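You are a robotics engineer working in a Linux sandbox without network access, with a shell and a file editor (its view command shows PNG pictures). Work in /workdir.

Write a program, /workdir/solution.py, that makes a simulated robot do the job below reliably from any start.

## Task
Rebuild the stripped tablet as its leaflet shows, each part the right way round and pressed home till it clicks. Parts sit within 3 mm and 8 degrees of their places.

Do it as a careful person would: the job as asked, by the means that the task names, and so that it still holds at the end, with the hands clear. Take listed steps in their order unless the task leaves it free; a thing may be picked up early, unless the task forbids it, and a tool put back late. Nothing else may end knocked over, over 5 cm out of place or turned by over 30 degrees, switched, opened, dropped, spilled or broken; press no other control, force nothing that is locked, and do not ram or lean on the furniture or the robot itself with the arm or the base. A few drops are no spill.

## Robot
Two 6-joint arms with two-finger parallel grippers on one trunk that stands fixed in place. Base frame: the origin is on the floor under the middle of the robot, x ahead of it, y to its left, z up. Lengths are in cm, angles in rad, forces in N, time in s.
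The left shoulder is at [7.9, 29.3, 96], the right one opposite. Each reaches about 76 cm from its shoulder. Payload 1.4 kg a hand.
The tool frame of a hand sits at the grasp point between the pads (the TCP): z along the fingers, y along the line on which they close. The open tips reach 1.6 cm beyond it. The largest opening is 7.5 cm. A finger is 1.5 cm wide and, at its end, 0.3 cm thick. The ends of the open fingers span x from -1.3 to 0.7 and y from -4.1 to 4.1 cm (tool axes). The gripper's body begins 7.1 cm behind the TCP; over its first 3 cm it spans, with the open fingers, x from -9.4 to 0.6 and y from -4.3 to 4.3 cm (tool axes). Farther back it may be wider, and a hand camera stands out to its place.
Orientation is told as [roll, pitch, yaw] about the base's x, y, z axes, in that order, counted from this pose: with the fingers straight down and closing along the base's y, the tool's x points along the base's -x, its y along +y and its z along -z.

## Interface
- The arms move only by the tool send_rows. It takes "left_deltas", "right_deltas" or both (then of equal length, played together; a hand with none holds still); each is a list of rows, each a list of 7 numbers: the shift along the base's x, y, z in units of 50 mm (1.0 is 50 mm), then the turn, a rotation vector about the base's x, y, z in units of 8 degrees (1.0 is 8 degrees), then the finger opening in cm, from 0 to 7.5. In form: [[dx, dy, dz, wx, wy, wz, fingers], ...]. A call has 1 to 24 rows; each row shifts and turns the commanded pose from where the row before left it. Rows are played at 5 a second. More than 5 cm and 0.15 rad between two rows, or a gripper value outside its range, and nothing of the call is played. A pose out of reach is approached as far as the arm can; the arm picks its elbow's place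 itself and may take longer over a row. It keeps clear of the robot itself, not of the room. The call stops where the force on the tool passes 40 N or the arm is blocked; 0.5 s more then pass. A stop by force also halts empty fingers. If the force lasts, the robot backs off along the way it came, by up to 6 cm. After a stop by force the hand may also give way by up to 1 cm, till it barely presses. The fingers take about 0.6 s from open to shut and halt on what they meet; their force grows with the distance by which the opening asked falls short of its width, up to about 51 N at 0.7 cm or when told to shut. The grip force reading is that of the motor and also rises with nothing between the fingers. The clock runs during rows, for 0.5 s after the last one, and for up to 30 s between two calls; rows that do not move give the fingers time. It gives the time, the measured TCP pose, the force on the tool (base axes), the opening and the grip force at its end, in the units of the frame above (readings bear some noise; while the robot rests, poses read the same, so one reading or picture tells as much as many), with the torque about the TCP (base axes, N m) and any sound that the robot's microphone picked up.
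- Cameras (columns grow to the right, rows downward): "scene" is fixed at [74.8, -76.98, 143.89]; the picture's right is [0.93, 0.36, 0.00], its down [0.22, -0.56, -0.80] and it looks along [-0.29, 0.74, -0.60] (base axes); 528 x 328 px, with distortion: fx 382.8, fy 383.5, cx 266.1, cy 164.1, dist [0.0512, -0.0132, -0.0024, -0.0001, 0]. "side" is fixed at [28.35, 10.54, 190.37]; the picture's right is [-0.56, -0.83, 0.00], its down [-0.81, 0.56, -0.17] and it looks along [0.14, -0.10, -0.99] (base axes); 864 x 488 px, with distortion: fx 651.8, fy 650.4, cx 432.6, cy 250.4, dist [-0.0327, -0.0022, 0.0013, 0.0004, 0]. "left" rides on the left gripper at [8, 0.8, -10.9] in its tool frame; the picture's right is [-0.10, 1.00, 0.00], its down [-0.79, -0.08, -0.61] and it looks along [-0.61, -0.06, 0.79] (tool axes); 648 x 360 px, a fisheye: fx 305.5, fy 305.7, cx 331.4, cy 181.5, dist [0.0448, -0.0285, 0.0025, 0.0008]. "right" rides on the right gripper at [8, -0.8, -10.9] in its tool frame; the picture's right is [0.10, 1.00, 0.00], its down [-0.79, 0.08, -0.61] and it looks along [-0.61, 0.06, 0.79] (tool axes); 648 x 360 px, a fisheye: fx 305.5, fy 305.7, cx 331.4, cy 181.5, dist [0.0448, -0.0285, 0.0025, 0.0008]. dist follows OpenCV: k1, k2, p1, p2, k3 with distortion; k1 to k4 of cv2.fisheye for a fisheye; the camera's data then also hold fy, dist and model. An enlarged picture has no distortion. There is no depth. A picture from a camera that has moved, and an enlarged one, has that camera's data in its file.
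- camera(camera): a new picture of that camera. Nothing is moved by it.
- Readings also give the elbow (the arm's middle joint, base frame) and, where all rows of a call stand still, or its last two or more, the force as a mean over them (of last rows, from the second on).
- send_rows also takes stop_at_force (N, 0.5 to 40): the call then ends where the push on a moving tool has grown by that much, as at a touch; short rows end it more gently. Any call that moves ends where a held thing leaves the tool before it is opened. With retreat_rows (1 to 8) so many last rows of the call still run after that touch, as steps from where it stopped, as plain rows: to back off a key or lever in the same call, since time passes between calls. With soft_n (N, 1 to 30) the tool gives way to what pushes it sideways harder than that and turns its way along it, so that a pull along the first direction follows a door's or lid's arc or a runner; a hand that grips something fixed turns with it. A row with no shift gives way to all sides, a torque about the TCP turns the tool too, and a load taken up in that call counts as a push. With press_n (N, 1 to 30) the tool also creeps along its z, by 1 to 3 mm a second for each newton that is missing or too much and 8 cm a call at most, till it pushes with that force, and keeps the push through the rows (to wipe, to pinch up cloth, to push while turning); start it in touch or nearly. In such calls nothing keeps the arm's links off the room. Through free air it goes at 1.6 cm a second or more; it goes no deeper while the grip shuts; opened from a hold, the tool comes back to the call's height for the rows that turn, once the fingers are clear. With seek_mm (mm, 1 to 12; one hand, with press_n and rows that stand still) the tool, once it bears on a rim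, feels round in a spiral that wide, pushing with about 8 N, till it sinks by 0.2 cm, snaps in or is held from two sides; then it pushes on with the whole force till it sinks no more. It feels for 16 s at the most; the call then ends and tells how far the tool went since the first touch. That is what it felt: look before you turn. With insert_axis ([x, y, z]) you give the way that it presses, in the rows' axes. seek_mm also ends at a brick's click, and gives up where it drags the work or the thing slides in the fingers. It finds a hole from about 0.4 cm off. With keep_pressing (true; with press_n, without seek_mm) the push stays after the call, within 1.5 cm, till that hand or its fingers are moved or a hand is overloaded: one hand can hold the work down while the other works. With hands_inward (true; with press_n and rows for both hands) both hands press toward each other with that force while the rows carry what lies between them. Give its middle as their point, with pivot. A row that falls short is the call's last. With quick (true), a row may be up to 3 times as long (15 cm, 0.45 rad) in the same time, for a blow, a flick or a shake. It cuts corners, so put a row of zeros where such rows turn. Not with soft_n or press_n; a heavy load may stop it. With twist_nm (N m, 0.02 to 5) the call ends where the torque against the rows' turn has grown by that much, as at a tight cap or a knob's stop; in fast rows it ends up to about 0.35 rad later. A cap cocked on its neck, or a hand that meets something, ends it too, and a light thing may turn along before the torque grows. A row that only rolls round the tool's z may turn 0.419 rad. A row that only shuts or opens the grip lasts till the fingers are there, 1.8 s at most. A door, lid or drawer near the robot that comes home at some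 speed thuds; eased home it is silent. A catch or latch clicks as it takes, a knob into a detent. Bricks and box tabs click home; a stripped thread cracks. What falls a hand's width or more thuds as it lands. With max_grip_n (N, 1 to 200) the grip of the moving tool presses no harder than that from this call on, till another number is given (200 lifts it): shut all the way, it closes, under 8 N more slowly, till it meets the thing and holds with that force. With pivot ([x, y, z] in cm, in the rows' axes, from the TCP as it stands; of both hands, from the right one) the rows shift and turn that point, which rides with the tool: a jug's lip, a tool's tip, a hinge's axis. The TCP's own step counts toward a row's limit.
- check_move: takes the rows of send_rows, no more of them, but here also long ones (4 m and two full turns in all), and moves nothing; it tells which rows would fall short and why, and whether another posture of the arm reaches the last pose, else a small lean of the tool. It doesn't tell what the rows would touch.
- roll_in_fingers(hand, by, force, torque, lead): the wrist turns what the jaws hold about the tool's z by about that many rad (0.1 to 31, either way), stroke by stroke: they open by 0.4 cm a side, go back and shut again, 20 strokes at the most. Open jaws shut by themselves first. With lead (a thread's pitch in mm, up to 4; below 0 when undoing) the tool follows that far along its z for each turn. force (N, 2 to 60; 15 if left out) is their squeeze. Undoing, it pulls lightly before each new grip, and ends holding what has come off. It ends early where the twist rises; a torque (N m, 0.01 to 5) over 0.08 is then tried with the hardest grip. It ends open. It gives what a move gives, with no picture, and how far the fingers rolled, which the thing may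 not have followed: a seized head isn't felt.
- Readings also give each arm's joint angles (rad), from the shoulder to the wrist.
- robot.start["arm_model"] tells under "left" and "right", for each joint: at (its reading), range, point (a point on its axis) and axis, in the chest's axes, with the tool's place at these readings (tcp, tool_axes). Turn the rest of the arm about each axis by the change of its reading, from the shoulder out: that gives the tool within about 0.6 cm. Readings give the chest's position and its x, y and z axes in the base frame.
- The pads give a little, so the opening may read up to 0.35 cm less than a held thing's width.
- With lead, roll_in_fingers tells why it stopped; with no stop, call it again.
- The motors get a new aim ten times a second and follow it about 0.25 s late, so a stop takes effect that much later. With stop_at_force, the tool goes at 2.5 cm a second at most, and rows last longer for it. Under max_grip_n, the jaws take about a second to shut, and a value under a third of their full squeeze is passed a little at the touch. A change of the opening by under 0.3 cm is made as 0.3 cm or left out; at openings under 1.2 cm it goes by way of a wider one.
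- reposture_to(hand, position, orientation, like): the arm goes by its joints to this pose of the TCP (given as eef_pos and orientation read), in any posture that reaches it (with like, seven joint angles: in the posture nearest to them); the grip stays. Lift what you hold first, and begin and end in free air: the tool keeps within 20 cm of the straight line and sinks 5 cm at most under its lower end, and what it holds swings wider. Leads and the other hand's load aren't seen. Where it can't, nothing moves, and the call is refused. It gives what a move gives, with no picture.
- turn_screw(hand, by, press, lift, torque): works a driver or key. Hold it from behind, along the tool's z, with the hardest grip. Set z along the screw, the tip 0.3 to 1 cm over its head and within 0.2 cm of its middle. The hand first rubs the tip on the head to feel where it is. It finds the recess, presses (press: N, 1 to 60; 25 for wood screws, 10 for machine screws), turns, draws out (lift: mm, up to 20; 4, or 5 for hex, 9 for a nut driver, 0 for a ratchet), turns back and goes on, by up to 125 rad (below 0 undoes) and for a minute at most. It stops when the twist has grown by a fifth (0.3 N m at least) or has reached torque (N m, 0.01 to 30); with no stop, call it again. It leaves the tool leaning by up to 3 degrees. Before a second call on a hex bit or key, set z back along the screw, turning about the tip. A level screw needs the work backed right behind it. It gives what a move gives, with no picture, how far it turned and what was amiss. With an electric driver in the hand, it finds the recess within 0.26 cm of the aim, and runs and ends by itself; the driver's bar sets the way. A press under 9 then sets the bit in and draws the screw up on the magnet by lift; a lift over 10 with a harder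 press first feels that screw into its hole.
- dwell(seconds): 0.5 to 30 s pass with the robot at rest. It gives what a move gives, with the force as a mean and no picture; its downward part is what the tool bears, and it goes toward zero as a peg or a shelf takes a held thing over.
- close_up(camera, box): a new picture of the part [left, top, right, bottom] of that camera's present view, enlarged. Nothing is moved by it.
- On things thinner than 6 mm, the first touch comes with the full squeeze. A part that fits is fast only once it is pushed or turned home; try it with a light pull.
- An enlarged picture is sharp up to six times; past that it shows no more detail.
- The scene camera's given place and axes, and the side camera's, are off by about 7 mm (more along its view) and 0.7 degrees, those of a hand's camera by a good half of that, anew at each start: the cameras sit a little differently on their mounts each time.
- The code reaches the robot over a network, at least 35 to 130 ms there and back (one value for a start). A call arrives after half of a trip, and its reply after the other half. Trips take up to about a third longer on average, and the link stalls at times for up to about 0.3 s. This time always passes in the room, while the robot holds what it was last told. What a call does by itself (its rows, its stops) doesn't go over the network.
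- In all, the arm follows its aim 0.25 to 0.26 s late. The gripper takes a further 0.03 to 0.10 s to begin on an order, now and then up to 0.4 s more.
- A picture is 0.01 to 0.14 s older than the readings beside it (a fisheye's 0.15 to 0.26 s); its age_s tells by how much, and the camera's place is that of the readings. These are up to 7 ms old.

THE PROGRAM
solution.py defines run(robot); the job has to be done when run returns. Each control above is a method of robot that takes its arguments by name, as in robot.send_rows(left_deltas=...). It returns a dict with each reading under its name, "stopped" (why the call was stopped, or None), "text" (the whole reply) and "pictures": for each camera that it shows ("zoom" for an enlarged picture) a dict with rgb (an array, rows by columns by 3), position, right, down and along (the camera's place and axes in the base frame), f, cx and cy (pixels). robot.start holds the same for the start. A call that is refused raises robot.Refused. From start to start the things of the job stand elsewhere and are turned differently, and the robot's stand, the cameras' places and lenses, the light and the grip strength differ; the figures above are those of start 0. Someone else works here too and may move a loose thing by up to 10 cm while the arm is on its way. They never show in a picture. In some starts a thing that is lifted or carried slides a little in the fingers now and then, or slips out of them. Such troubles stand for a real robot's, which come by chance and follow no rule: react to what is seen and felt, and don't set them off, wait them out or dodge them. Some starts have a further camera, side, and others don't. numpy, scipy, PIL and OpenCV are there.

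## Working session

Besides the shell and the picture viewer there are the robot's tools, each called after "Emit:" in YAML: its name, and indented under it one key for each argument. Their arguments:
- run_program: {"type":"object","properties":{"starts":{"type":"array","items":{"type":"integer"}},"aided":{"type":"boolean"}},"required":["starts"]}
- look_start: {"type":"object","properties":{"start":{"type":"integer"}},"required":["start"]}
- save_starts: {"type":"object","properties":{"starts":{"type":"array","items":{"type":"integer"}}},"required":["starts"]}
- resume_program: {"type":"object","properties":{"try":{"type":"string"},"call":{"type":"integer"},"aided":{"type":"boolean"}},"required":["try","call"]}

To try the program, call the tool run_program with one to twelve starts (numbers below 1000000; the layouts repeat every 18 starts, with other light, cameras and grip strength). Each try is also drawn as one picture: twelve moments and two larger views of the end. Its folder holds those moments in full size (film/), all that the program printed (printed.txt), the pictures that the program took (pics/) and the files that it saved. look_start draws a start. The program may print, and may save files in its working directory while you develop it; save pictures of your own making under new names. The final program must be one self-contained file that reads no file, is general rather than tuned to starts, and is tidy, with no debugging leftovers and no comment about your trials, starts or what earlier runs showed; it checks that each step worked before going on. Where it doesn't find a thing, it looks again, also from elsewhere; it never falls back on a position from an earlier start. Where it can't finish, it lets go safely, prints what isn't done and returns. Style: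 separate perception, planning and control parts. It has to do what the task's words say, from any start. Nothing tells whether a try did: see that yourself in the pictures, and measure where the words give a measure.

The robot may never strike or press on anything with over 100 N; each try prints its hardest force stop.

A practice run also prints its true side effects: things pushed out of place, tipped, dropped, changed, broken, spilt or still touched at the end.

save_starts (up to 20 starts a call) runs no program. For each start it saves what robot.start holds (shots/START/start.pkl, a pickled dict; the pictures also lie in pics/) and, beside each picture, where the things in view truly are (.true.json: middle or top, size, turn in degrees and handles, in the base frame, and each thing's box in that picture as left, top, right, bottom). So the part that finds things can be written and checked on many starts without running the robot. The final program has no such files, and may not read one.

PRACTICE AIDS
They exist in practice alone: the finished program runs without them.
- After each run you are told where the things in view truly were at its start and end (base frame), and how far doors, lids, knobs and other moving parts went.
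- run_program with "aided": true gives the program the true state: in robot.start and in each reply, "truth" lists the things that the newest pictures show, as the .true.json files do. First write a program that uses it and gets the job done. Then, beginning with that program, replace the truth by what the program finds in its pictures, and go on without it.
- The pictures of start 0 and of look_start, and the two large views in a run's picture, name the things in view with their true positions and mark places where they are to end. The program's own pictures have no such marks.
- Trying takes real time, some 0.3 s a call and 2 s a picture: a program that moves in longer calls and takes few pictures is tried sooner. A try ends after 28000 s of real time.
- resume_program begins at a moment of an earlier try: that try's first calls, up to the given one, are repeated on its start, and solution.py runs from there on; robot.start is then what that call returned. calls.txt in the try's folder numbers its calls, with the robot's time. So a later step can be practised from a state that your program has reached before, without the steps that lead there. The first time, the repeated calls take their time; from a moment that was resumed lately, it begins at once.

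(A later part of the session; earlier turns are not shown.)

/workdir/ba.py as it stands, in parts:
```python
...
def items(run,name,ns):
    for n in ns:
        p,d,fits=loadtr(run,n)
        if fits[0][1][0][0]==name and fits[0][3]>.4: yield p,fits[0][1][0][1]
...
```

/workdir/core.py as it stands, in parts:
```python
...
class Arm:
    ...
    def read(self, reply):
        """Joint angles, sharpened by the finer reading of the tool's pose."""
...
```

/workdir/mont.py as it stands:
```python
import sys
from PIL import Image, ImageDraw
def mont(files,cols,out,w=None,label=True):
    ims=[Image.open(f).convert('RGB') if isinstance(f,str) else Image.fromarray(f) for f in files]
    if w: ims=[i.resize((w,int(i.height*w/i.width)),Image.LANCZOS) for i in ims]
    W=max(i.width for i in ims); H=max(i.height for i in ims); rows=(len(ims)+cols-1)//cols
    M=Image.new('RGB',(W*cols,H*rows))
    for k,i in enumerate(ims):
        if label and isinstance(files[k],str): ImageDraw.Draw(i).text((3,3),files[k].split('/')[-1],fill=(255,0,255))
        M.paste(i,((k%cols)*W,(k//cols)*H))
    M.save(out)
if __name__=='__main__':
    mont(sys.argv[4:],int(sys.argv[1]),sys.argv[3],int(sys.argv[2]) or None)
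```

```bash
cd /workdir; cat src/60_job.py; cat dev.py
```

```text
# ============================================================================
# Job
# ============================================================================

SETTLED = 0.11          # a part may be let go when no corner is farther off its seat than this
PRESSABLE = 0.14        # ... and pressed when none is farther off than this
ATTEMPTS = 10


class Job(Skills):
    """The leaflet's steps, each checked before the next is begun."""

    def __init__(self, robot):
        super().__init__(robot)
        self.robot = robot
        self.cameras = [name for name in ("side", "scene") if name in robot.start["pictures"]]
        self.worker = None      # the hand that handled a part last
        self.left, self.trouble = list(SEATS), None

    # -- finding things

    def enlarged(self, camera, overview, centre, radius):
        """A fixed camera's close-up of a place on the mat; None if that is out of its view."""
        square = np.c_[rounded(*centre[:2], 2 * radius, 2 * radius), np.full(4, MAT_TOP + 0.5)]
        uv = np.clip(overview.project(apply(inv(overview.told), square)), 0, overview.shape[::-1])
        if np.ptp(uv, axis=0).min() < 20:
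            return None
        view = np.r_[uv.min(0), uv.max(0)].round().astype(int).tolist()
        return Picture(self.robot.close_up(camera=camera, box=view)["pictures"]["zoom"])

    def locate(self, name, overviews):
        """The pose of the shell, a tray or the cover, from the fixed camera that shows it best."""
        group = [(MODELS[name], np.eye(4))]
        group += [(MODELS[kind], flat(x, y, PEDESTAL)) for kind, x, y in TRAYS.get(name, []) if kind != "battery"]
        height = MAT_TOP + {"shell": SHELL_FLOOR, "cover": 0}.get(name, TRAY_FLOOR)
        yaws = np.radians(np.arange(-180, 180, 5) if name == "cover" else np.arange(-150, -29, 5))
        best, sigma = (0.0, None), (2, 2, 2, 0.03, 0.03, 0.1)
        for camera, overview in overviews.items():
            for _, T in search(overview, overview.told, group, np.array([50, 8, height]), 48, yaws, 2):
                picture = self.enlarged(camera, overview, T[:3, 3], group[0][0].radius + 3)
                for flip in (0, np.pi)[:1 + (name == "cover")] if picture else ():
                    result = fit(picture, group, inv(picture.told) @ T @ flat(0, 0, 0, flip), sigma, slack=1.5)
                    TRACE("locate " + name, None, picture, [(m, result.pose @ P) for m, P in group], [], result)  # DEV
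                    best = max(best, (result.score, levelled(picture.told @ result.pose, height)), key=lambda b: b[0])
                if best[0] > 0.55:
                    return best[1]
        return best[1] if best[0] > 0.35 else None

    def overviews(self):
        return {name: Picture(self.robot.camera(camera=name)["pictures"][name]) for name in self.cameras}

    def survey(self):
        """Find the shell, the trays, the cover and the batteries."""
        for arm in self.arms:
            arm.reposture(arm.tool)
            self.park(arm)
        overviews = self.overviews()
        for name in ("shell", *TRAYS, "cover"):
            T = self.locate(name, overviews)
            if T is None:
                raise Setback(f"the {name} was not found")
            if name == "cover":
                self.scene.add(name, self.shell, inv(self.shell.pose) @ T, False)
            else:
                self.scene.add_base(name, T)
        batteries = [self.scene.add("battery", self.shell) for _ in range(2)]
        for battery in batteries:
            battery.lost = True
        candidates = self.scan(batteries[0], overviews)
        for arm in self.arms:
            self.calibrate(arm)
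        for battery in batteries:
            self.confirm(battery, candidates)

    def scan(self, thing, overviews):
        """Where the fixed cameras' close-ups show things like a lost one, the likeliest first."""
        found = []
        for (camera, overview), x, y in itertools.product(overviews.items(), (-6, 14), (-42, -14, 14, 42)):
            centre = self.shell.pose[:3, 3] + (x, y, 0)
            picture = self.enlarged(camera, overview, centre, 20)
            found += self.scene.hunt(picture, picture.told, thing, centre, 16) if picture else []
        distinct = []
        for _, T in sorted(found, key=lambda item: -item[0]):
            distinct += [T] if all(apart(T, U) > 4.5 for U in distinct) else []
        return distinct

    def calibrate(self, arm):
        """Find where the arm's camera sits relative to its fingertips, and the shell relative to both."""
        pictures, side = [], np.sign(arm.chain.points[0, 1])
        for x, y in ((-5, -4), (-8, -1), (-3, 0), (-6, 2), (0, -4), (-9, -4)):
            vantage = self.planner.vantage(apply(self.shell.pose, (x * side, y, 0)), self.shell, 22, [arm])
            self.go(arm, vantage[1], self.shell)
            pictures.append(arm.picture())
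            mount = find_fingertips(pictures, arm.mount, arm.width) if len(pictures) > 2 else None
            if mount is not None:
                LOG("   mount", arm.side, mount[:3, 3] - arm.mount[:3, 3])  # DEV
                arm.mount = mount
                break
        else:
            raise Setback(f"the {arm.side} hand's camera does not show its fingertips")
        if not self.scene.sight(arm, pictures[-1], self.shell, reach=7.0):
            if not self.look_at(self.shell.pose[:3, 3], self.shell, 32, WIDE_VIEW, arms=[arm])[2]:
                raise Setback("the shell does not show to the hand")

    def look_for(self, thing, place, distance, reach):
        """Look for a lost thing round a place with a hand's camera."""
        anchor = self.scene.nearest_anchor(place)
        point = np.r_[place[:2, 3], MAT_TOP + 0.5]
        arm, picture, _ = self.look_at(point, anchor, distance, WIDE_VIEW if reach + thing.model.radius > 11 else CLOSE_VIEW)
        found = self.scene.hunt(picture, arm.camera(anchor), thing, point, reach)
        return found[0] if found else (0.0, None), anchor

    def confirm(self, thing, candidates):
        """Take a close look at likely places of a lost thing, till one of them holds it."""
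        while candidates:
            (quality, T), anchor = self.look_for(thing, candidates.pop(0), 20 + thing.model.radius, 5.0)
            if quality > 0.55:
                LOG("   found", thing.kind, "%.2f" % quality, T[:3, 3], "yaw %.0f tilt %.0f" % (np.degrees(yaw_of(T)), np.degrees(tilt_of(T))))  # DEV
                thing.rest(anchor, T, False)
                return True
        return False

    def find(self, thing):
        """Look for a lost thing where it was, then all round, then over the whole mat."""
        was = thing.pose
        places = [was] + [pose((x, y, 0)) @ was for x, y in ((0, 10), (0, -10), (-9, 0), (9, 0))]
        places += [self.shell.pose @ flat(x, y) for x in (0, 18, -18, 36, -36) for y in (-8, 10)]
        for count, place in enumerate(places):
            if count == 5 and self.confirm(thing, self.scan(thing, self.overviews())[:3]):
                return
            try:
                (_, T), _ = self.look_for(thing, place, 28, 12.0)
            except Setback:
                continue
            if T is not None and self.confirm(thing, [T]):
                return
        raise Setback(f"the {thing.kind} was not found")

    # -- the steps

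    def carry(self, thing, goal, allowed, aside=False):
        """Take a thing one leg of its way to the goal."""
        held = thing.holder and Hold(0, thing.holder, Grip(0, inv(thing.local), thing.holder.width + 0.15), None, None)
        route = self.planner.route(thing, goal, held, aside)
        if route is None:
            return self.put_down(thing) if held else self.drag(thing)
        start, end, anchor, final = route
        LOG("   route", start.arm.side, "cost %.1f + %.1f" % (start.cost, end.cost), "pitch %.0f" % np.degrees(tilt_of(start.grip.hand @ pose(rot=DOWN))), "at", start.grip.hand[:3, 3], "w %.1f open %.1f" % (start.grip.width, end.opening), start.opening, "final" if final else unstep(inv(self.shell.pose) @ end.pose), "tilt %.2f" % tilt_of(end.pose))  # DEV
        if final and thing.kind == "cover":
            self.post_watcher(next(arm for arm in self.arms if arm is not start.arm))
        if not held:
            self.pick(start, thing)
        self.worker = self.place(end, thing, anchor, allowed if final else 0.6)

    def post_watcher(self, eye):
        """Set one hand beside the shell to look on."""
        side = np.sign(eye.chain.points[0, 1])
        if self.watcher is not eye:
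            self.watcher = None
            point = apply(self.shell.pose, (-8 * side, -1, 0))
            if not self.look_at(point, self.shell, 30, WIDE_VIEW, arms=[eye], heading=-1.2 * side)[2]:
                raise Setback("the shell does not show to the hand")
            self.watcher = eye

    def put_down(self, thing):
        """Lay a held thing down right where it is."""
        arm, anchor = thing.holder, thing.anchor
        T = arm.hand(anchor) @ thing.local
        T = lifted(T, self.scene.under(thing.model, T).max() - T[2, 3])
        arm.glide(arm.belief.joints(lifted(T, 0.5) @ inv(thing.local), anchor))
        arm.sink(0.9, True)
        self.release(arm, thing, arm.width + 1.2, T, False)
        arm.sink(-2.0)

    def in_the_way(self, thing):
        """Whether a loose thing lies on the shell or on top of another part."""
        others = [t for t in self.scene.lying([thing]) if t.kind not in TRAYS and t.kind != "battery"]
        skip = [t for t in self.scene.things if t not in others or t.pose[2, 3] > thing.pose[2, 3] - 0.1 and t.kind != "shell"]
        return self.scene.under(thing.model, thing.pose, skip, 0.3).max() > MAT_TOP

    def persist(self, thing, action):
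        """Repeat an action on a thing till it says that it is done, getting over setbacks."""
        for _ in range(ATTEMPTS):
            try:
                if thing.holder:
                    self.check_grip(thing.holder, thing)
                if thing.lost:
                    self.find(thing)
                if action():
                    return True
            except Setback as setback:
                LOG("   SETBACK", setback)  # DEV
                self.trouble = str(setback)
        return False

    def clear_batteries(self):
        """Move batteries that are in the way onto the mat."""
        goal = self.shell.pose @ flat(0, -1.2)
        for battery in [t for t in self.scene.things if t.kind == "battery" and not t.fixed]:
            def clear():
                if battery.holder or self.in_the_way(battery):
                    return self.carry(battery, goal, 0.6, aside=True)
                return True

            LOG("== clear battery", battery.pose[:3, 3])  # DEV
            self.persist(battery, clear)

    def fit_part(self, seat):
        """Bring a part to its seat and press it home. False if that failed."""
        home = self.shell.pose @ flat(*seat.at)
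        spare = [t for t in self.scene.things if t.kind == seat.kind and not t.fixed]
        thing = min(spare, key=lambda t: apart(t.pose, home) + 100 * t.lost)
        slack = 1.6 if seat.kind in ("heat sink", "ribbon") else 1.0
        spots = list(HANDLING[seat.kind].spots)
        clicks, tried = sum(arm.clicks for arm in self.arms), []

        def step_on():
            if sum(arm.clicks for arm in self.arms) > clicks and not thing.holder and misfit(thing.model, thing.pose, home) < 0.3:
                return True
            if thing.holder or misfit(thing.model, thing.pose, home) > PRESSABLE * slack or len(tried) > len(spots):
                tried.clear()
                return self.carry(thing, lifted(home, PROUD), SETTLED * slack)
            if self.watcher:
                self.watcher, thing.firm = None, True
            tried.append(spots[len(tried) % len(spots)])
            self.worker = self.press(thing, tried[-1], (12, 18, 24, 30, 36), self.worker)
            if sum(arm.clicks for arm in self.arms) == clicks and thing.kind != "cover":
                self.observe(self.worker, thing)

        CHECKPOINT(self, "== fit " + seat.kind)  # DEV
        self.trouble = "it did not click home"
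        if not self.persist(thing, step_on):
            return False
        LOG("   DONE", seat.kind, REPORT(self, thing, home))  # DEV
        thing.rest(self.shell, home, True)
        thing.fixed = True
        return True

    def finish(self):
        """Let go of everything and take the hands clear."""
        for arm in self.arms:
            try:
                for thing in [t for t in self.scene.things if t.holder is arm]:
                    self.put_down(thing)
                if not arm.parked:
                    self.park(arm)
            except Setback as setback:
                print(f"The {arm.side} hand could not be taken clear: {setback}.")

    def run(self):
        try:
            if not self.scene.things:
                self.survey()
            CHECKPOINT(self, "surveyed")  # DEV
            self.clear_batteries()
            while self.left and self.fit_part(self.left[0]):
                del self.left[0]
        except Setback as setback:
            self.trouble = str(setback)
        self.finish()
        if self.left:
            print(f"Not done ({self.trouble}): {', '.join(seat.kind for seat in self.left)}.")
        else:
            print("Done: every part has clicked home.")


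def run(robot):
    Job(robot).run()
import core,pickle,time,os,traceback,shutil
from core import *
np.set_printoptions(precision=3,suppress=True,linewidth=200)
N=[0]; SPY=[None]; T0=time.time()
NAMES={'tablet main board':'main board','tablet socket board':'socket board','large shield can':'large can','small shield can':'small can','copper heat sink':'heat sink','tablet ribbon':'ribbon','vibration motor':'motor','tablet speaker':'speaker','tablet battery':'battery'}
def log(*a):
    s=SPY[0]
    with open('log.txt','a') as f: print('%4d %6.1f'%(s.n,s.clock) if s else '',*a,file=f)
def trace(tag,arm,picture,group,context,result):
    if not hasattr(picture,'n'):
        N[0]+=1; picture.n=N[0]
    key={id(m):k for k,m in MODELS.items()}
    os.makedirs('tr',exist_ok=True)
    f='tr/%04d.pkl'%picture.n
    if not os.path.exists(f):
        pickle.dump(dict(jpg=cv2.imencode('.jpg',picture.rgb.astype(np.uint8),[1,90,cv2.IMWRITE_JPEG_SAMPLING_FACTOR,cv2.IMWRITE_JPEG_SAMPLING_FACTOR_444])[1],f=picture.f,c=picture.c,lens=picture.lens,dist=picture.dist,told=picture.told,mount=arm.mount if arm else None,width=arm.width if arm else None,side=arm.side if arm else None,q=arm.q if arm else None),open(f,'wb'))
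    pickle.dump((tag,[(key[id(m)],T) for m,T in group],[(key[id(m)],T) for m,T in context],result.score),open(f,'ab'))
    log('        #%d %s %.2f %d'%(picture.n,tag,result.score,result.count))
def motion(arm,before,aims):
    with open('arm.pkl','ab') as f: pickle.dump((SPY[0].n,arm.side,before,np.array(aims),arm.q,arm.play.copy(),arm.width),f)
def report(job,thing,home):
    s=SPY[0]; txt=str(unstep(inv(home)@thing.pose))
    c=[t for t in s.truth or [] if NAMES.get(t['name'],t['name']).split()[-1] in thing.kind and np.hypot(*(np.array(t['centre'][:2])-home[:2,3]))<2]
    return txt+' '+' '.join('TRUE %s %s yaw %s tilt %s z %s'%(t['name'],t['centre'],t['yaw'],t['tilt'],t['foot_top_z']) for t in c)
class Spy:
    """counts calls, keeps last truth"""
    def __init__(s,robot): s.r=robot; s.n=0; s.truth=robot.start.get('truth'); s.start=robot.start; s.Refused=robot.Refused; s.clock=0; s.pics=0; SPY[0]=s
    def __getattr__(s,name):
        f=getattr(s.r,name)
        def g(**k):
            s.n+=1; s.pics+=name in('close_up','camera')
            r=f(**k); s.truth=r.get('truth') or s.truth; s.clock=float(r['text'].split('clock:')[1].split()[0]) if 'clock:' in r['text'] else s.clock; s.last=r
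            if r.get('stopped'): log('   STOPPED',name,r['stopped'])
            return r
        return g
class P(pickle.Pickler):
    def persistent_id(s,o):
        if isinstance(o,Spy): return 'spy'
        if isinstance(o,Model): return next(k for k,m in MODELS.items() if m is o)
class U(pickle.Unpickler):
    def persistent_load(s,k): return SPY[0] if k=='spy' else MODELS[k]
def checkpoint(job,name):
    os.makedirs('ck',exist_ok=True); s=SPY[0]
    with open('ck/%d.pkl'%s.n,'wb') as f: P(f).dump((job,s.n,N[0]))
    log('CHECKPOINT',s.n,name,'pics %d real %.0fs cpu %.0fs'%(s.pics,time.time()-T0,time.process_time()))
def main(robot,only=None,resume=None,noside=False,hook=None):
    """only: indexes of SEATS to do; resume: (run, call)"""
    robot=Spy(robot); core.TRACE=trace; core.MOTION=motion; core.LOG=log; core.REPORT=report; core.CHECKPOINT=checkpoint
    shutil.copy('/workdir/core.py','core_used.txt')
    if noside: robot.start['pictures'].pop('side',None)
    try:
        if resume:
            job,robot.n,N[0]=U(open('/workdir/runs/%s/ck/%d.pkl'%resume,'rb')).load()
        else: job=Job(robot)
        if only is not None: job.left=[s for k,s in enumerate(SEATS) if k in only and s in job.left]
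        if hook: exec(open('/workdir/'+hook).read(),dict(globals(),job=job,robot=robot))
        else: job.run()
    except Exception:
        log(traceback.format_exc()); print(traceback.format_exc()[-900:])
    print('calls %d pics %d clock %.0f real %.0f cpu %.0f'%(robot.n,robot.pics,robot.clock,time.time()-T0,time.process_time()))
```

```bash
cd /workdir; cat lg.py show.py t14.py t15.py; ls runs; grep CHECKPOINT runs/019_start3/log.txt | tail -3; du -sh runs; df -h . | tail -1
```

```text
"""lg.py RUN [from [to]] [-v]: compact log"""
import sys,re
a=[x for x in sys.argv[1:] if x[0]!='-']; v='-v' in sys.argv; s='-s' in sys.argv
lo=int(a[1]) if len(a)>1 else 0; hi=int(a[2]) if len(a)>2 else 10**9
run=0; last=None
for l in open(f'/workdir/runs/{a[0]}/log.txt'):
    m=re.match(r'\s*(\d+)\s+([\d.]+)\s+(.*)',l)
    if not m: print(l.rstrip()); continue
    n=int(m[1]); t=re.sub(r'\s+',' ',m[3]).replace('[ ','[').replace(' ]',']')
    if not lo<=n<=hi: continue
    if t[0]=='#':
        if v and 'hunt' not in t: print('    ',t)
        continue
    if t.startswith('servo') and not (v or s): run+=1; last=t.split('|e|')[1]; continue
    if t.startswith('HEARD') and 'snap' in t: continue
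    if run: print('   servo x%d e%s'%(run,last)); run=0
    print(n,t[:170])
from vt import *
import sys
def loadtr(run,n):
    fh=open(f'{run}/tr/{n:04d}.pkl','rb'); d=pickle.load(fh); fits=[]
    while True:
        try: fits.append(pickle.load(fh))
        except EOFError: break
    T=d['told']; p=Picture(dict(rgb=cv2.imdecode(d['jpg'],1),f=d['f'][0],fy=d['f'][1],cx=d['c'][0],cy=d['c'][1],model=d['lens'],dist=d['dist'],position=T[:3,3],right=T[:3,0],down=T[:3,1],along=T[:3,2]))
    if d['mount'] is not None: hide_hand(p,d['mount'],d['width'])
    return p,d,fits
B=lambda g:[(MODELS[k],T) for k,T in g]
def draw(run,n,crop=None,up=1,plain=False):
    p,d,fits=loadtr(run,n); im=cv2.resize(p.rgb.astype(np.uint8),None,fx=up,fy=up,interpolation=cv2.INTER_CUBIC)
    for tag,g,c,s in ([] if plain else fits):
        e=find_edges(p,B(g),B(c),1,4) if g else None
        if e is None: continue
        uv=p.project(e.points); hit=((abs(e.places-(uv*e.normals).sum(1)[:,None])<1.5)&(e.strength>0)).any(1)
        for (u,v),h in zip(((uv+.5)*up-.5).round().astype(int),hit): im[v:v+2-h,u:u+2-h]=((0,255,0) if tag=='sight' else (0,255,255)) if h else (255,0,255)
    if crop: im=im[crop[1]*up:crop[3]*up,crop[0]*up:crop[2]*up].copy()
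    cv2.putText(im,f'#{n}',(3,14),0,.5,(255,255,0)); return im
if __name__=='__main__':
    run='runs/'+sys.argv[1]; mode=sys.argv[2]
    crop,up,cols,w={'f':(None,1,3,500),'F':(None,1,3,None),'c':((214,310,454,550),2,4,None),'m':((164,260,504,600),1,5,None)}[mode[0]]
    ims=[draw(run,int(n),crop,up,mode.endswith('p')) for n in sys.argv[3:]]
    mont(ims,min(cols,len(ims)),'v/a.png',w)
from show import *
np.set_printoptions(precision=3,suppress=True,linewidth=200)
run='runs/'+sys.argv[1]
for n in map(int,sys.argv[2:]):
    p,d,fits=loadtr(run,n); S=fits[0][1][0][1]; 
    print(n,fits[0][1][0][0],'%.2f'%fits[0][3],'hand',unstep(inv(S)@inv(d['mount']))[:3],[('%.2f'%s,unstep(inv(S)@g[0][1]),'in hand',unstep(inv(d['mount']@g[0][1]))[:3]) for t,g,c,s in fits[1:]])
from dev import *
import sys
class R: start={}; Refused=Exception
def ck(run,n):
    Spy(R); return U(open(f'/workdir/runs/{run}/ck/{n}.pkl','rb')).load()[0]
if __name__=='__main__':
    job=ck(sys.argv[1],int(sys.argv[2])); b=job.arms[0].belief
    ids={}
    for (q,t,a,_,_),e,c in b.sightings[:44]: print(t,ids.setdefault(id(a),len(ids)),q.round(2),e,np.sqrt(np.diag(c))[:3]) if t%2 else 0
002_start10
004_start10
005_start10
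005_start3
006_start10
007_start10
007_start21
008_start10
009_start10
010_start10
011_start10
011_start28
012_start10
012_start28
013_start10
014_start3
015_start2
016_start2
017_start10
018_start10
018_start3
019_start1
019_start10
019_start3
019_start7
 637  818.3 CHECKPOINT 637 == fit motor pics 240 real 916s cpu 99s
 676  859.8 CHECKPOINT 676 == fit headphone socket pics 256 real 958s cpu 101s
 743  932.7 CHECKPOINT 743 == fit antenna pics 282 real 1057s cpu 107s
1.8G	runs
/dev/vda        252G  3.4G   78G   5% /
```

```bash
cd /workdir; cat vt.py | head -20; cat > t17.py <<'E'
# all sightings: score, count, deviation from the raw reading
from show import *
import glob
np.set_printoptions(precision=2,suppress=True,linewidth=200)
rows=[]
for run in sys.argv[1:]:
    log=open(f'runs/{run}/log.txt').read()
    import re
    cnt={}
    for m in re.finditer(r'#(\d+) sight ([\d.]+) (\d+)',log): cnt.setdefault(int(m[1]),[]).append((float(m[2]),int(m[3])))
    S=np.array([v for vs in cnt.values() for v in vs])
    print(run,len(S))
    print(np.histogram2d(S[:,0],S[:,1],[[0,.4,.5,.6,.7,.8,1.01],[0,150,250,400,600,1000,9999]])[0].astype(int))
    print([(n,v) for n,vs in cnt.items() for v in vs if v[0]>=.5 and v[1]>=150 and (v[0]<.62 or v[1]<250)][:40])
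E
python t17.py 019_start1 019_start3 019_start7 019_start10
```

```text
from core import *
import pickle,time
from PIL import Image
from mont import mont
def loadpic(f,c=None):
    r=pickle.load(open(f,'rb'))['pictures']; return Picture(r[c] if c else list(r.values())[0])
def overlay(pic,group,context=(),up=1,reach=4):
    im=cv2.resize(pic.rgb.astype(np.uint8),None,fx=up,fy=up,interpolation=cv2.INTER_CUBIC)
    im[cv2.resize(pic.hidden.astype(np.uint8),None,fx=up,fy=up)>0]+=np.uint8([40,0,0])
    e=find_edges(pic,list(group),list(context),1,reach)
    if e is None: return im
    uv=pic.project(e.points); gaps=e.places-(uv*e.normals).sum(1)[:,None]; hit=((abs(gaps)<1.5)&(e.strength>0)).any(1)
    for (u,v),h in zip(uv,hit):
        u,v=int(round((u+.5)*up-.5)),int(round((v+.5)*up-.5))
        im[max(v-(up>1),0):v+1,max(u-(up>1),0):u+1]=(0,255,0) if h else (255,0,255)
        if not h: im[v:v+2,u:u+2]=(255,0,255)
    return im
def tray_group(name,skip=('battery',)):
    return [(MODELS[name],np.eye(4))]+[(MODELS[k],flat(x,y,PEDESTAL)) for k,x,y in TRAYS[name] if k not in skip]
def acquire(pic,group,W,reach=4,density=4,yr=.16,sig=(2,2,2,.1,.1,.1)):
019_start1 272
[[  1   4   2   0   0   0]
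 [  0   0   0   0   0   0]
 [  0   0   0   0   0   0]
 [  0   3   0   0   1   0]
 [  1   2   0   2   1  16]
 [ 11  11   3   6  56 152]]
[(23, (0.64, 177)), (27, (0.65, 170)), (28, (0.89, 157)), (29, (0.89, 177)), (31, (0.94, 151)), (33, (0.7, 152)), (34, (0.91, 206)), (35, (0.85, 154)), (37, (0.69, 155)), (38, (0.9, 162)), (39, (0.89, 174)), (41, (0.9, 159)), (42, (0.94, 163)), (43, (0.7, 160)), (44, (0.88, 197)), (45, (0.94, 162))]
019_start3 404
[[  0   0   0   0   0   0]
 [  0   0   0   0   0   0]
 [  0   0   0   0   0   0]
 [  0   0   0   0  28  22]
 [  0   0   3   1  13  46]
 [ 12  10   7  32  79 151]]
[(14, (0.91, 225)), (16, (0.93, 165)), (17, (0.92, 176)), (18, (0.94, 178)), (19, (0.93, 155)), (125, (0.98, 214)), (126, (0.99, 228)), (302, (0.61, 983)), (348, (1.0, 175)), (364, (1.0, 199)), (396, (1.0, 165)), (398, (0.61, 953))]
019_start7 180
[[  0   0   0   0   0   0]
 [  0   0   0   0   0   0]
 [  0   0   0   0   0   0]
 [  1   0   0   0   0   1]
 [  0   1   0   0   0   2]
 [  0   5   1   5  31 133]]
[(13, (0.78, 248)), (135, (0.92, 224)), (136, (0.86, 218)), (137, (0.85, 222)), (138, (0.9, 239)), (140, (0.84, 232))]
019_start10 157
[[ 0  0  0  0  0  0]
 [ 0  0  0  0  0  0]
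 [ 0  0  0  0  0  0]
 [ 0  0  0  0  1  0]
 [ 0  0  0  2  7  0]
 [ 0  4  1 30 53 59]]
[(100, (0.9, 218)), (101, (0.97, 213)), (102, (0.95, 182)), (103, (0.97, 224))]
```

```bash
cd /workdir; python lg.py 019_start3 60 200 | head -70; python t14.py 019_start3 45 46 47 48 49 50 51 52
```

```text
   servo x2 e 1.1
71 landed [0.118 -0.127 0.253 -0.014 -0.001 0.002] gap 0.19
73 landed [0.117 -0.112 0.234 -0.011 -0.001 0.001] gap 0.18
75 landed [0.11 -0.116 0.225 -0.011 -0.001 0.002] gap 0.18
79 lies [0.066 -0.214 0.394 -0.014 -0. 0.001]
79 == clear battery [41.308 -1.363 74.675]
79 route left cost 0.1 + 0.1 pitch 10 at [0. 0.4 0.26] w 5.6 open 7.2 7.5 [0. -12.5 -0.35 0. 0. 1.571] tilt 0.00
   servo x4 e 0.4
94 closed w 5.52 tips at [0.004 0.457 0.296]
   servo x2 e 0.3
105 landed [0.064 -0.098 0.046 0.016 0.007 -0.001] gap -0.04
109 lies [0.071 -0.073 0. 0. 0. -0.003]
109 CHECKPOINT 109 == fit main board pics 55 real 218s cpu 59s
109 route right cost 2.5 + 0.8 pitch 34 at [0.091 -0. -0.11] w 4.0 open 5.6 6.0 final tilt 0.00
   servo x4 e 0.4
124 closed w 3.91 tips at [0.055 0.013 -0.211]
   servo x2 e 0.6
134 landed [-0.037 -0.002 0.084 -0.003 0.001 -0.003] gap 0.07
138 lies [-0.249 0.121 0. 0. 0. -0.005]
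138 route left cost 2.7 + 0.2 pitch 28 at [-3.759 0. -0.11] w 4.0 open 5.6 6.0 final tilt 0.00
   servo x2 e 1.1
153 SETBACK the fingers missed the main board
   servo x1 e 0.8
163 pushed 12 lag 8.7 tip [0.331 -0.167 0.019]
164 pushed 18 lag 12.3 tip [0.266 -0.175 0.022]
165 pushed 24 lag 15.7 tip [0.295 -0.237 -0.048]
169 DONE main board [0.032 -0.03 0.11 0. 0. -0.022] TRUE tablet main board [54.2, -2.0, 74.8] yaw -91.0 tilt 0 z [74.6, 75.0]
169 CHECKPOINT 169 == fit socket board pics 71 real 303s cpu 64s
169 route right cost 0.3 + 0.1 pitch 10 at [0.4 -0. -0.11] w 1.6 open 3.2 3.6 final tilt 0.00
   servo x5 e 1.2
185 closed w 1.51 tips at [0.396 0.01 -0.26]
45 shell 0.93 hand [0.109 5.359 0.574] [('0.86', array([ 0.055,  5.346,  0.772,  0.   , -0.002,  0.003]), 'in hand', array([ 0.054,  0.013, -0.198]))]
46 shell 0.95 hand [-0.101  5.66   0.624] [('0.87', array([-0.142,  5.648,  0.827,  0.009,  0.006, -0.003]), 'in hand', array([ 0.042,  0.01 , -0.204]))]
47 shell 0.91 hand [ 0.013  5.41  -0.003] [('0.82', array([-0.037,  5.398,  0.194, -0.003,  0.001, -0.003]), 'in hand', array([ 0.05 ,  0.013, -0.197]))]
48 shell 0.65 hand [0.151 4.748 0.552] [('0.58', array([-0.242,  5.519,  0.255,  0.006,  0.01 , -0.005]), 'in hand', array([ 0.393, -0.767,  0.306]))]
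49 shell 0.88 hand [-3.708  5.241  4.522] [('0.88', array([ 0.029,  5.371,  0.11 ,  0.   , -0.002, -0.023]), 'in hand', array([-3.725, -0.213,  4.418]))]
50 shell 0.86 hand [-3.699  5.801  1.267] [('0.84', array([ 0.04 ,  5.369,  0.111,  0.001, -0.002, -0.023]), 'in hand', array([-3.745,  0.35 ,  1.163]))]
51 shell 0.85 hand [-3.798  5.696  0.711] [('0.85', array([ 0.031,  5.37 ,  0.116,  0.001, -0.002, -0.022]), 'in hand', array([-3.834,  0.241,  0.602]))]
52 shell 0.81 hand [-0.139  4.847  3.643] []
```

```bash
cd /workdir; python show.py 019_start3 f 47 48 49
```

```text
(no output)
```

View /workdir/v/a.png

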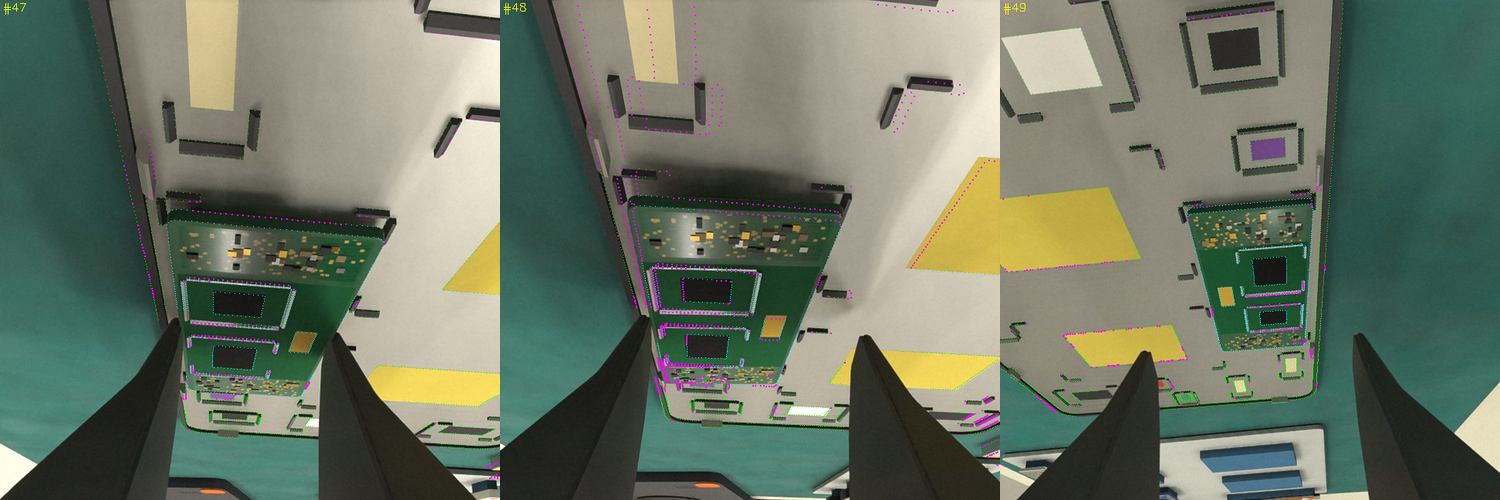

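```bash
cd /workdir; python lg.py 019_start3 743 830 | head -40; echo; grep -n "STOPPED\|HEARD" runs/019_start*/log.txt runs/018_start*/log.txt | grep -v snap | cut -c1-220 | head -20; python lg.py 019_start1 | tail -12
```

```text
743 SETBACK out of reach
743 DONE headphone socket [-0.025 0.017 0.11 0. 0. 0.035] TRUE headphone socket [47.7, -11.1, 74.9] yaw -92.0 tilt 0 z [74.6, 75.2]
743 CHECKPOINT 743 == fit antenna pics 282 real 1057s cpu 107s
743 route left cost 0.2 + 0.0 pitch 10 at [-0.4 0. 0.15] w 1.0 open 2.6 3.0 [-4. -1.2 0.02 0. 0. 0.785] tilt 0.00
   servo x4 e 0.5
757 closed w 0.91 tips at [-0.391 -0. -0.001]
   servo x4 e 0.7
771 landed [0.193 -0.177 0.196 0.007 0.008 0.004] gap 0.18
773 landed [0.098 -0.198 -0.011 0.006 0.012 0.005] gap -0.03
777 lies [0.067 -0.195 0. 0. 0. 0.003]
777 route right cost 0.9 + 0.1 pitch 20 at [-0. -0.25 0.15] w 2.8 open 4.4 4.8 final tilt 0.00
   servo x4 e 0.9
794 SETBACK the antenna is not where it was

runs/019_start1/log.txt:389: 330  449.8    STOPPED send_rows stopped in row 3 (left hand): the held thing left the tool; the commanded pose is now the measured one
runs/019_start1/log.txt:694: 571  723.2    STOPPED send_rows stopped in row 1 (left hand): the held thing left the tool; the commanded pose is now the measured one
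runs/019_start1/log.txt:828: 668  821.7    HEARD heard: pop
runs/018_start3/log.txt:179: 141  225.1    STOPPED send_rows stopped in row 1 (right hand): the held thing left the tool; the commanded pose is now the measured one
680 closed w 1.70 tips at [-0.006 -0.404 -0.029]
   servo x3 e 1.3
691 landed [0.215 0.102 0.051 0.031 -0.006 -0.015] gap 0.01
   servo x2 e 1.1
698 landed [0.224 0.107 0.125 0.033 -0.008 -0.012] gap 0.08
   servo x1 e 0.9
703 landed [0.249 0.149 0.196 0.032 -0.008 -0.01] gap 0.15
705 landed [0.003 0.066 0.005 0.031 -0. -0.004] gap -0.03
709 lies [0.016 0.039 0. 0. 0. -0.013]
   servo x2 e 0.8
718 pushed 12 lag 4.7 tip [0.033 -0.295 -0.049]
719 pushed 18 lag 6.4 tip [0.061 -0.249 -0.113]
```

```bash
cd /workdir; python lg.py 019_start1 310 340; python lg.py 019_start1 555 690| cut -c1-150; grep -n "#29[5-9]\|#30[0-9]" runs/019_start3/log.txt | grep -v hunt | head -30
```

```text
   servo x5 e 0.8
329 closed w 2.08 tips at [0.017 0.004 0.129]
330 STOPPED send_rows stopped in row 3 (left hand): the held thing left the tool; the commanded pose is now the measured one
332 SETBACK stopped in row 3 (left hand): the held thing left the tool; the commanded pose is now the measured one
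332 SETBACK the large can is not in the fingers
338 found large can 0.79 [28.147 -15.213 75.269] yaw -90 tilt 1
338 route left cost 0.1 + 0.2 pitch 10 at [-0.4 0. -0.03] w 2.2 open 3.8 4.17 final tilt 0.00
   servo x1 e 0.6
560 SETBACK the fingers missed the small can
560 route left cost 0.1 + 0.1 pitch 10 at [-0. -0.4 -0.03] w 1.8 open 3.4 3.7800000000000002 final tilt 0.00
   servo x2 e 0.8
570 closed w 1.68 tips at [0.002 -0.49 0.145]
571 STOPPED send_rows stopped in row 1 (left hand): the held thing left the tool; the commanded pose is now the measured one
573 SETBACK stopped in row 1 (left hand): the held thing left the tool; the commanded pose is now the measured one
573 SETBACK the small can is not in the fingers
577 found small can 0.73 [44.295 6.927 74.896] yaw -90 tilt 1
577 route left cost 0.1 + 0.1 pitch 10 at [-0.4 0. -0.03] w 2.2 open 3.8 4.17 final tilt 0.00
   servo x4 e 1.3
591 closed w 2.10 tips at [-0.057 0.001 -0.148]
   servo x2 e 0.8
600 landed [0.17 0.09 0.121 0.003 -0.009 0.] gap 0.11
   servo x2 e 1.1
607 landed [0.124 0.027 0.119 -0. -0.006 -0.002] gap 0.11
   servo x2 e 0.4
613 landed [0.139 0.043 0.12 0.001 -0.006 -0.001] gap 0.11
   servo x1 e 0.6
617 landed [0.146 0.047 0.118 0.001 -0.006 -0.001] gap 0.11
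   servo x1 e 1.2
622 landed [0.184 0.089 0.173 0. -0.008 -0.003] gap 0.17
624 landed [0.168 0.069 0.119 0.001 -0.008 -0.002] gap 0.11
628 lies [0.279 0.073 0. 0. 0. 0.005]
628 route left cost 0.1 + 0.1 pitch 10 at [-0. -0.4 -0.03] w 1.8 open 3.4 3.7800000000000002 final tilt 0.00
   servo x2 e 0.4
638 closed w 1.96 tips at [-0.405 -0.356 -0.102]
   servo x6 e 1.3
655 landed [0.208 0.149 0.155 0.028 -0.009 0.002] gap 0.12
   servo x4 e 1.1
666 landed [0.09 0.024 0.001 0.018 -0.002 -0.018] gap -0.02
668 HEARD heard: pop
670 lies [0.014 0.054 0. 0. 0. -0.101]
670 route left cost 0.1 + 0.1 pitch 10 at [-0. -0.4 -0.03] w 1.8 open 3.4 3.7800000000000002 final tilt 0.00
   servo x2 e 0.7
680 closed w 1.70 tips at [-0.006 -0.404 -0.029]
882: 837 1114.0         #295 sight 0.95 601
886: 839 1119.2         #296 sight 0.82 764
887: 842 1127.7         #297 sight 0.98 1214
888: 844 1132.8         #298 sight 0.90 594
889: 847 1140.7         #299 sight 0.96 636
890: 849 1145.6         #300 sight 1.00 125
892: 851 1151.8         #301 sight 0.70 1741
893: 853 1156.0         #302 sight 0.61 983
897: 855 1162.7         #303 sight 0.98 617
900: 857 1166.8         #304 sight 0.78 1774
901: 859 1171.2         #305 sight 0.62 1134
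904: 861 1176.3         #306 sight 0.81 1833
905: 881 1225.0         #307 sight 0.65 1191
907: 883 1229.8         #308 sight 0.83 1752
908: 886 1240.0         #309 sight 0.99 519
```

```bash
cd /workdir; grep -n "HEARD" runs/019_start1/log.txt | cut -c1-150; ls runs/019_start1; sed -n '/^66[0-9]/p' runs/019_start1/calls.txt | cut -c1-250; grep -n " 66[4-9] \| 670 " runs/019_start1/log.txt | cut -c1-150
```

```text
315: 260  355.3    HEARD heard: snap
364: 306  415.2    HEARD heard: snap
528: 441  585.3    HEARD heard: snap
828: 668  821.7    HEARD heard: pop
884: 719  877.3    HEARD heard: snap
arm.pkl
calls.txt
ck
core_used.txt
film
film.png
log.txt
pics
printed.txt
solution.py
tr
660 815.3 s close_up
661 816.5 s send_rows
662 816.5 s close_up
663 817.7 s send_rows
664 817.8 s close_up
665 819.6 s send_rows
666 819.7 s close_up
667 820.7 s send_rows
668 821.7 s send_rows
669 823.1 s send_rows
822: 664  817.7         #260 sight 0.88 1297
823: 664  817.7         #260 measure small can 0.82 144
824: 664  817.7       servo [ 0.038 -0.021  0.011  0.034 -0.   ] z 0.02 |e| 1.1
825: 666  819.6         #261 sight 0.87 1248
826: 666  819.6         #261 measure small can 0.86 150
827: 666  819.6    landed [ 0.09   0.024  0.001  0.018 -0.002 -0.018] gap -0.02
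828: 668  821.7    HEARD heard: pop
829: 670  823.1         #262 sight 0.71 1141
830: 670  823.1         #262 measure small can 0.91 223
831: 670  823.1    lies [ 0.014  0.054  0.     0.     0.    -0.101]
832: 670  823.1    route left cost 0.1 + 0.1 pitch 10 at [-0.   -0.4  -0.03] w 1.8 open 3.4 3.7800000000000002 final tilt 0.00
```

```bash
cd /workdir; for r in 019_start3 019_start10 019_start7; do grep DONE runs/$r/log.txt | sed 's/  */ /g' | cut -c1-200; done; python lg.py 019_start3 395 470 | cut -c1-130; python lg.py 019_start10 | grep -A12 "fit ribbon" | cut -c1-130
```

```text
 169 263.8 DONE main board [ 0.032 -0.03 0.11 0. 0. -0.022] TRUE tablet main board [54.2, -2.0, 74.8] yaw -91.0 tilt 0 z [74.6, 75.0]
 219 325.0 DONE socket board [-0.012 -0.017 0.11 0. 0. 0.001] TRUE tablet socket board [41.8, -2.0, 74.8] yaw -90.0 tilt 0 z [74.6, 75.1]
 273 390.2 DONE large can [-0.032 0.131 0.11 0. 0. 0. ] TRUE large shield can [54.6, -0.6, 75.0] yaw -90.0 tilt 0 z [74.9, 75.1]
 314 441.9 DONE small can [-0.002 -0.022 0.11 0. 0. -0. ] TRUE small shield can [54.6, -3.7, 75.0] yaw -90.0 tilt 0 z [74.9, 75.1]
 367 509.5 DONE heat sink [ 0.03 0.168 0.11 0. 0. -0.003] TRUE copper heat sink [54.7, -1.9, 75.3] yaw -90.0 tilt 0 z [75.1, 75.4]
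 395 540.3 DONE ribbon [ 0.005 -0.181 0.11 0. 0. 0.001] TRUE tablet ribbon [47.6, -1.9, 75.0] yaw -90.0 tilt 0 z [74.8, 75.2]
 471 634.0 DONE modem [ 0.025 0.031 0.11 0. 0. -0. ] TRUE modem [50.1, 7.6, 74.8] yaw -90.0 tilt 0 z [74.6, 75.0]
 591 763.5 DONE selfie camera [-0.032 0.009 0.11 0. 0. -0.016] TRUE selfie camera [54.9, 4.6, 74.8] yaw -90.0 tilt 0 z [74.6, 75.1]
 637 818.3 DONE rear camera [0.005 0.001 0.11 0. 0. 0.007] TRUE rear camera [54.4, 7.4, 74.9] yaw -90.0 tilt 0 z [74.6, 75.3]
 676 859.8 DONE motor [-0.006 -0.068 0.11 0. 0. 0.004] TRUE vibration motor [47.8, -10.2, 74.8] yaw -89.0 tilt 0 z [74.6, 75.1]
 743 932.7 DONE headphone socket [-0.025 0.017 0.11 0. 0. 0.035] TRUE headphone socket [47.7, -11.1, 74.9] yaw -92.0 tilt 0 z [74.6, 75.2]
 104 173.8 DONE main board [ 0.022 -0.01 0.11 0. 0. -0.002] TRUE tablet main board [44.0, 8.0, 74.7] yaw -90.0 tilt 0 z [74.6, 74.9]
 145 222.3 DONE socket board [-0.024 -0.011 0.11 0. 0. -0.004] TRUE tablet socket board [31.6, 8.1, 74.8] yaw -91.0 tilt 0 z [74.6, 75.1]
 198 290.2 DONE large can [ 0.019 -0.035 0.11 0. 0. 0.001] TRUE large shield can [44.4, 9.4, 75.0] yaw -90.0 tilt 0 z [74.8, 75.1]
 262 366.9 DONE small can [-0.028 -0.026 0.11 0. 0. -0.006] TRUE small shield can [44.4, 6.3, 75.0] yaw -91.0 tilt 0 z [74.8, 75.1]
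 311 431.1 DONE heat sink [-0.022 -0.021 0.11 0. 0. 0.002] TRUE copper heat sink [44.4, 8.0, 75.3] yaw -90.0 tilt 0 z [75.1, 75.4]
 346 475.4 DONE ribbon [-0.116 0.093 0.11 0. 0. 0.013] TRUE tablet ribbon [37.3, 8.1, 75.0] yaw -90.0 tilt 0 z [74.8, 75.2]
 89 140.4 DONE main board [ 0.024 -0.006 0.11 0. 0. 0.002] TRUE tablet main board [49.2, 18.0, 74.7] yaw -90.0 tilt 0 z [74.6, 74.9]
 178 247.8 DONE socket board [ 0.03 0.001 0.11 0. 0. -0.005] TRUE tablet socket board [37.0, 18.0, 74.8] yaw -90.0 tilt 0 z [74.6, 75.1]
 228 305.8 DONE large can [-0.003 -0.006 0.11 0. 0. 0.004] TRUE large shield can [49.6, 19.3, 75.0] yaw -90.0 tilt 0 z [74.8, 75.1]
 285 376.8 DONE small can [ 0.027 -0.01 0.11 0. 0. 0.009] TRUE small shield can [49.7, 16.1, 75.0] yaw -90.0 tilt 0 z [74.8, 75.1]
 332 433.2 DONE heat sink [0.02 0.006 0.11 0. 0. 0.001] TRUE copper heat sink [49.7, 17.9, 75.3] yaw -90.0 tilt 0 z [75.1, 75.4]
 394 508.1 DONE ribbon [0.12 0.215 0.11 0. 0. 0.001] TRUE tablet ribbon [42.6, 17.9, 75.0] yaw -90.0 tilt 0 z [74.8, 75.2]
395 lies [0.005 -0.181 0. 0. 0. 0.001]
395 DONE ribbon [0.005 -0.181 0.11 0. 0. 0.001] TRUE tablet ribbon [47.6, -1.9, 75.0] yaw -90.0 tilt 0 z [74.8, 75.2]
395 CHECKPOINT 395 == fit modem pics 151 real 612s cpu 81s
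395 route right cost 2.4 + 0.2 pitch 34 at [-0. -0.091 0.01] w 2.2 open 3.8 4.2 final tilt 0.00
   servo x3 e 0.4
406 closed w 2.11 tips at [0.021 -0.103 -0.124]
   servo x7 e 0.6
433 landed [-0.147 0.159 0.062 -0.004 -0.01 -0.] gap 0.05
   servo x5 e 1.0
448 landed [0.015 0.016 0.14 0.001 -0.003 -0.] gap 0.14
450 landed [0.036 -0. 0.037 -0.003 -0. 0.001] gap 0.03
454 lies [0.025 0.031 0. 0. 0. -0.]
   servo x2 e 0.7
466 pushed 12 lag 6.1 tip [-0.077 -0.328 0.144]
467 pushed 18 lag 8.5 tip [-0.038 -0.264 0.156]
468 pushed 24 lag 10.9 tip [-0.066 -0.251 0.089]
311 CHECKPOINT 311 == fit ribbon pics 118 real 499s cpu 65s
311 route right cost 0.0 + 0.1 pitch 10 at [-0. -0.4 0.01] w 1.4 open 3.0 3.4 final tilt 0.00
   servo x3 e 0.3
322 closed w 1.09 tips at [-0.009 -0.388 0.003]
   servo x2 e 0.8
332 landed [-0.104 0.025 0.093 -0.003 0.002 0.001] gap 0.08
336 lies [-0.116 0.093 0. 0. 0. 0.013]
   servo x2 e 0.6
346 DONE ribbon [-0.116 0.093 0.11 0. 0. 0.013] TRUE tablet ribbon [37.3, 8.1, 75.0] yaw -90.0 tilt 0 z [74.8, 75.2]
346 CHECKPOINT 346 == fit modem pics 130 real 545s cpu 68s
346 route right cost 0.2 + 0.0 pitch 0 at [-0. -0.5 0.01] w 2.2 open 3.8 4.2 [4. -1.2 0.02 0. 0. 0.785] tilt 0.00
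350 SETBACK the modem is not where it was
354 found modem 0.63 [30.282 -35.385 75.218] yaw -82 tilt 5
```

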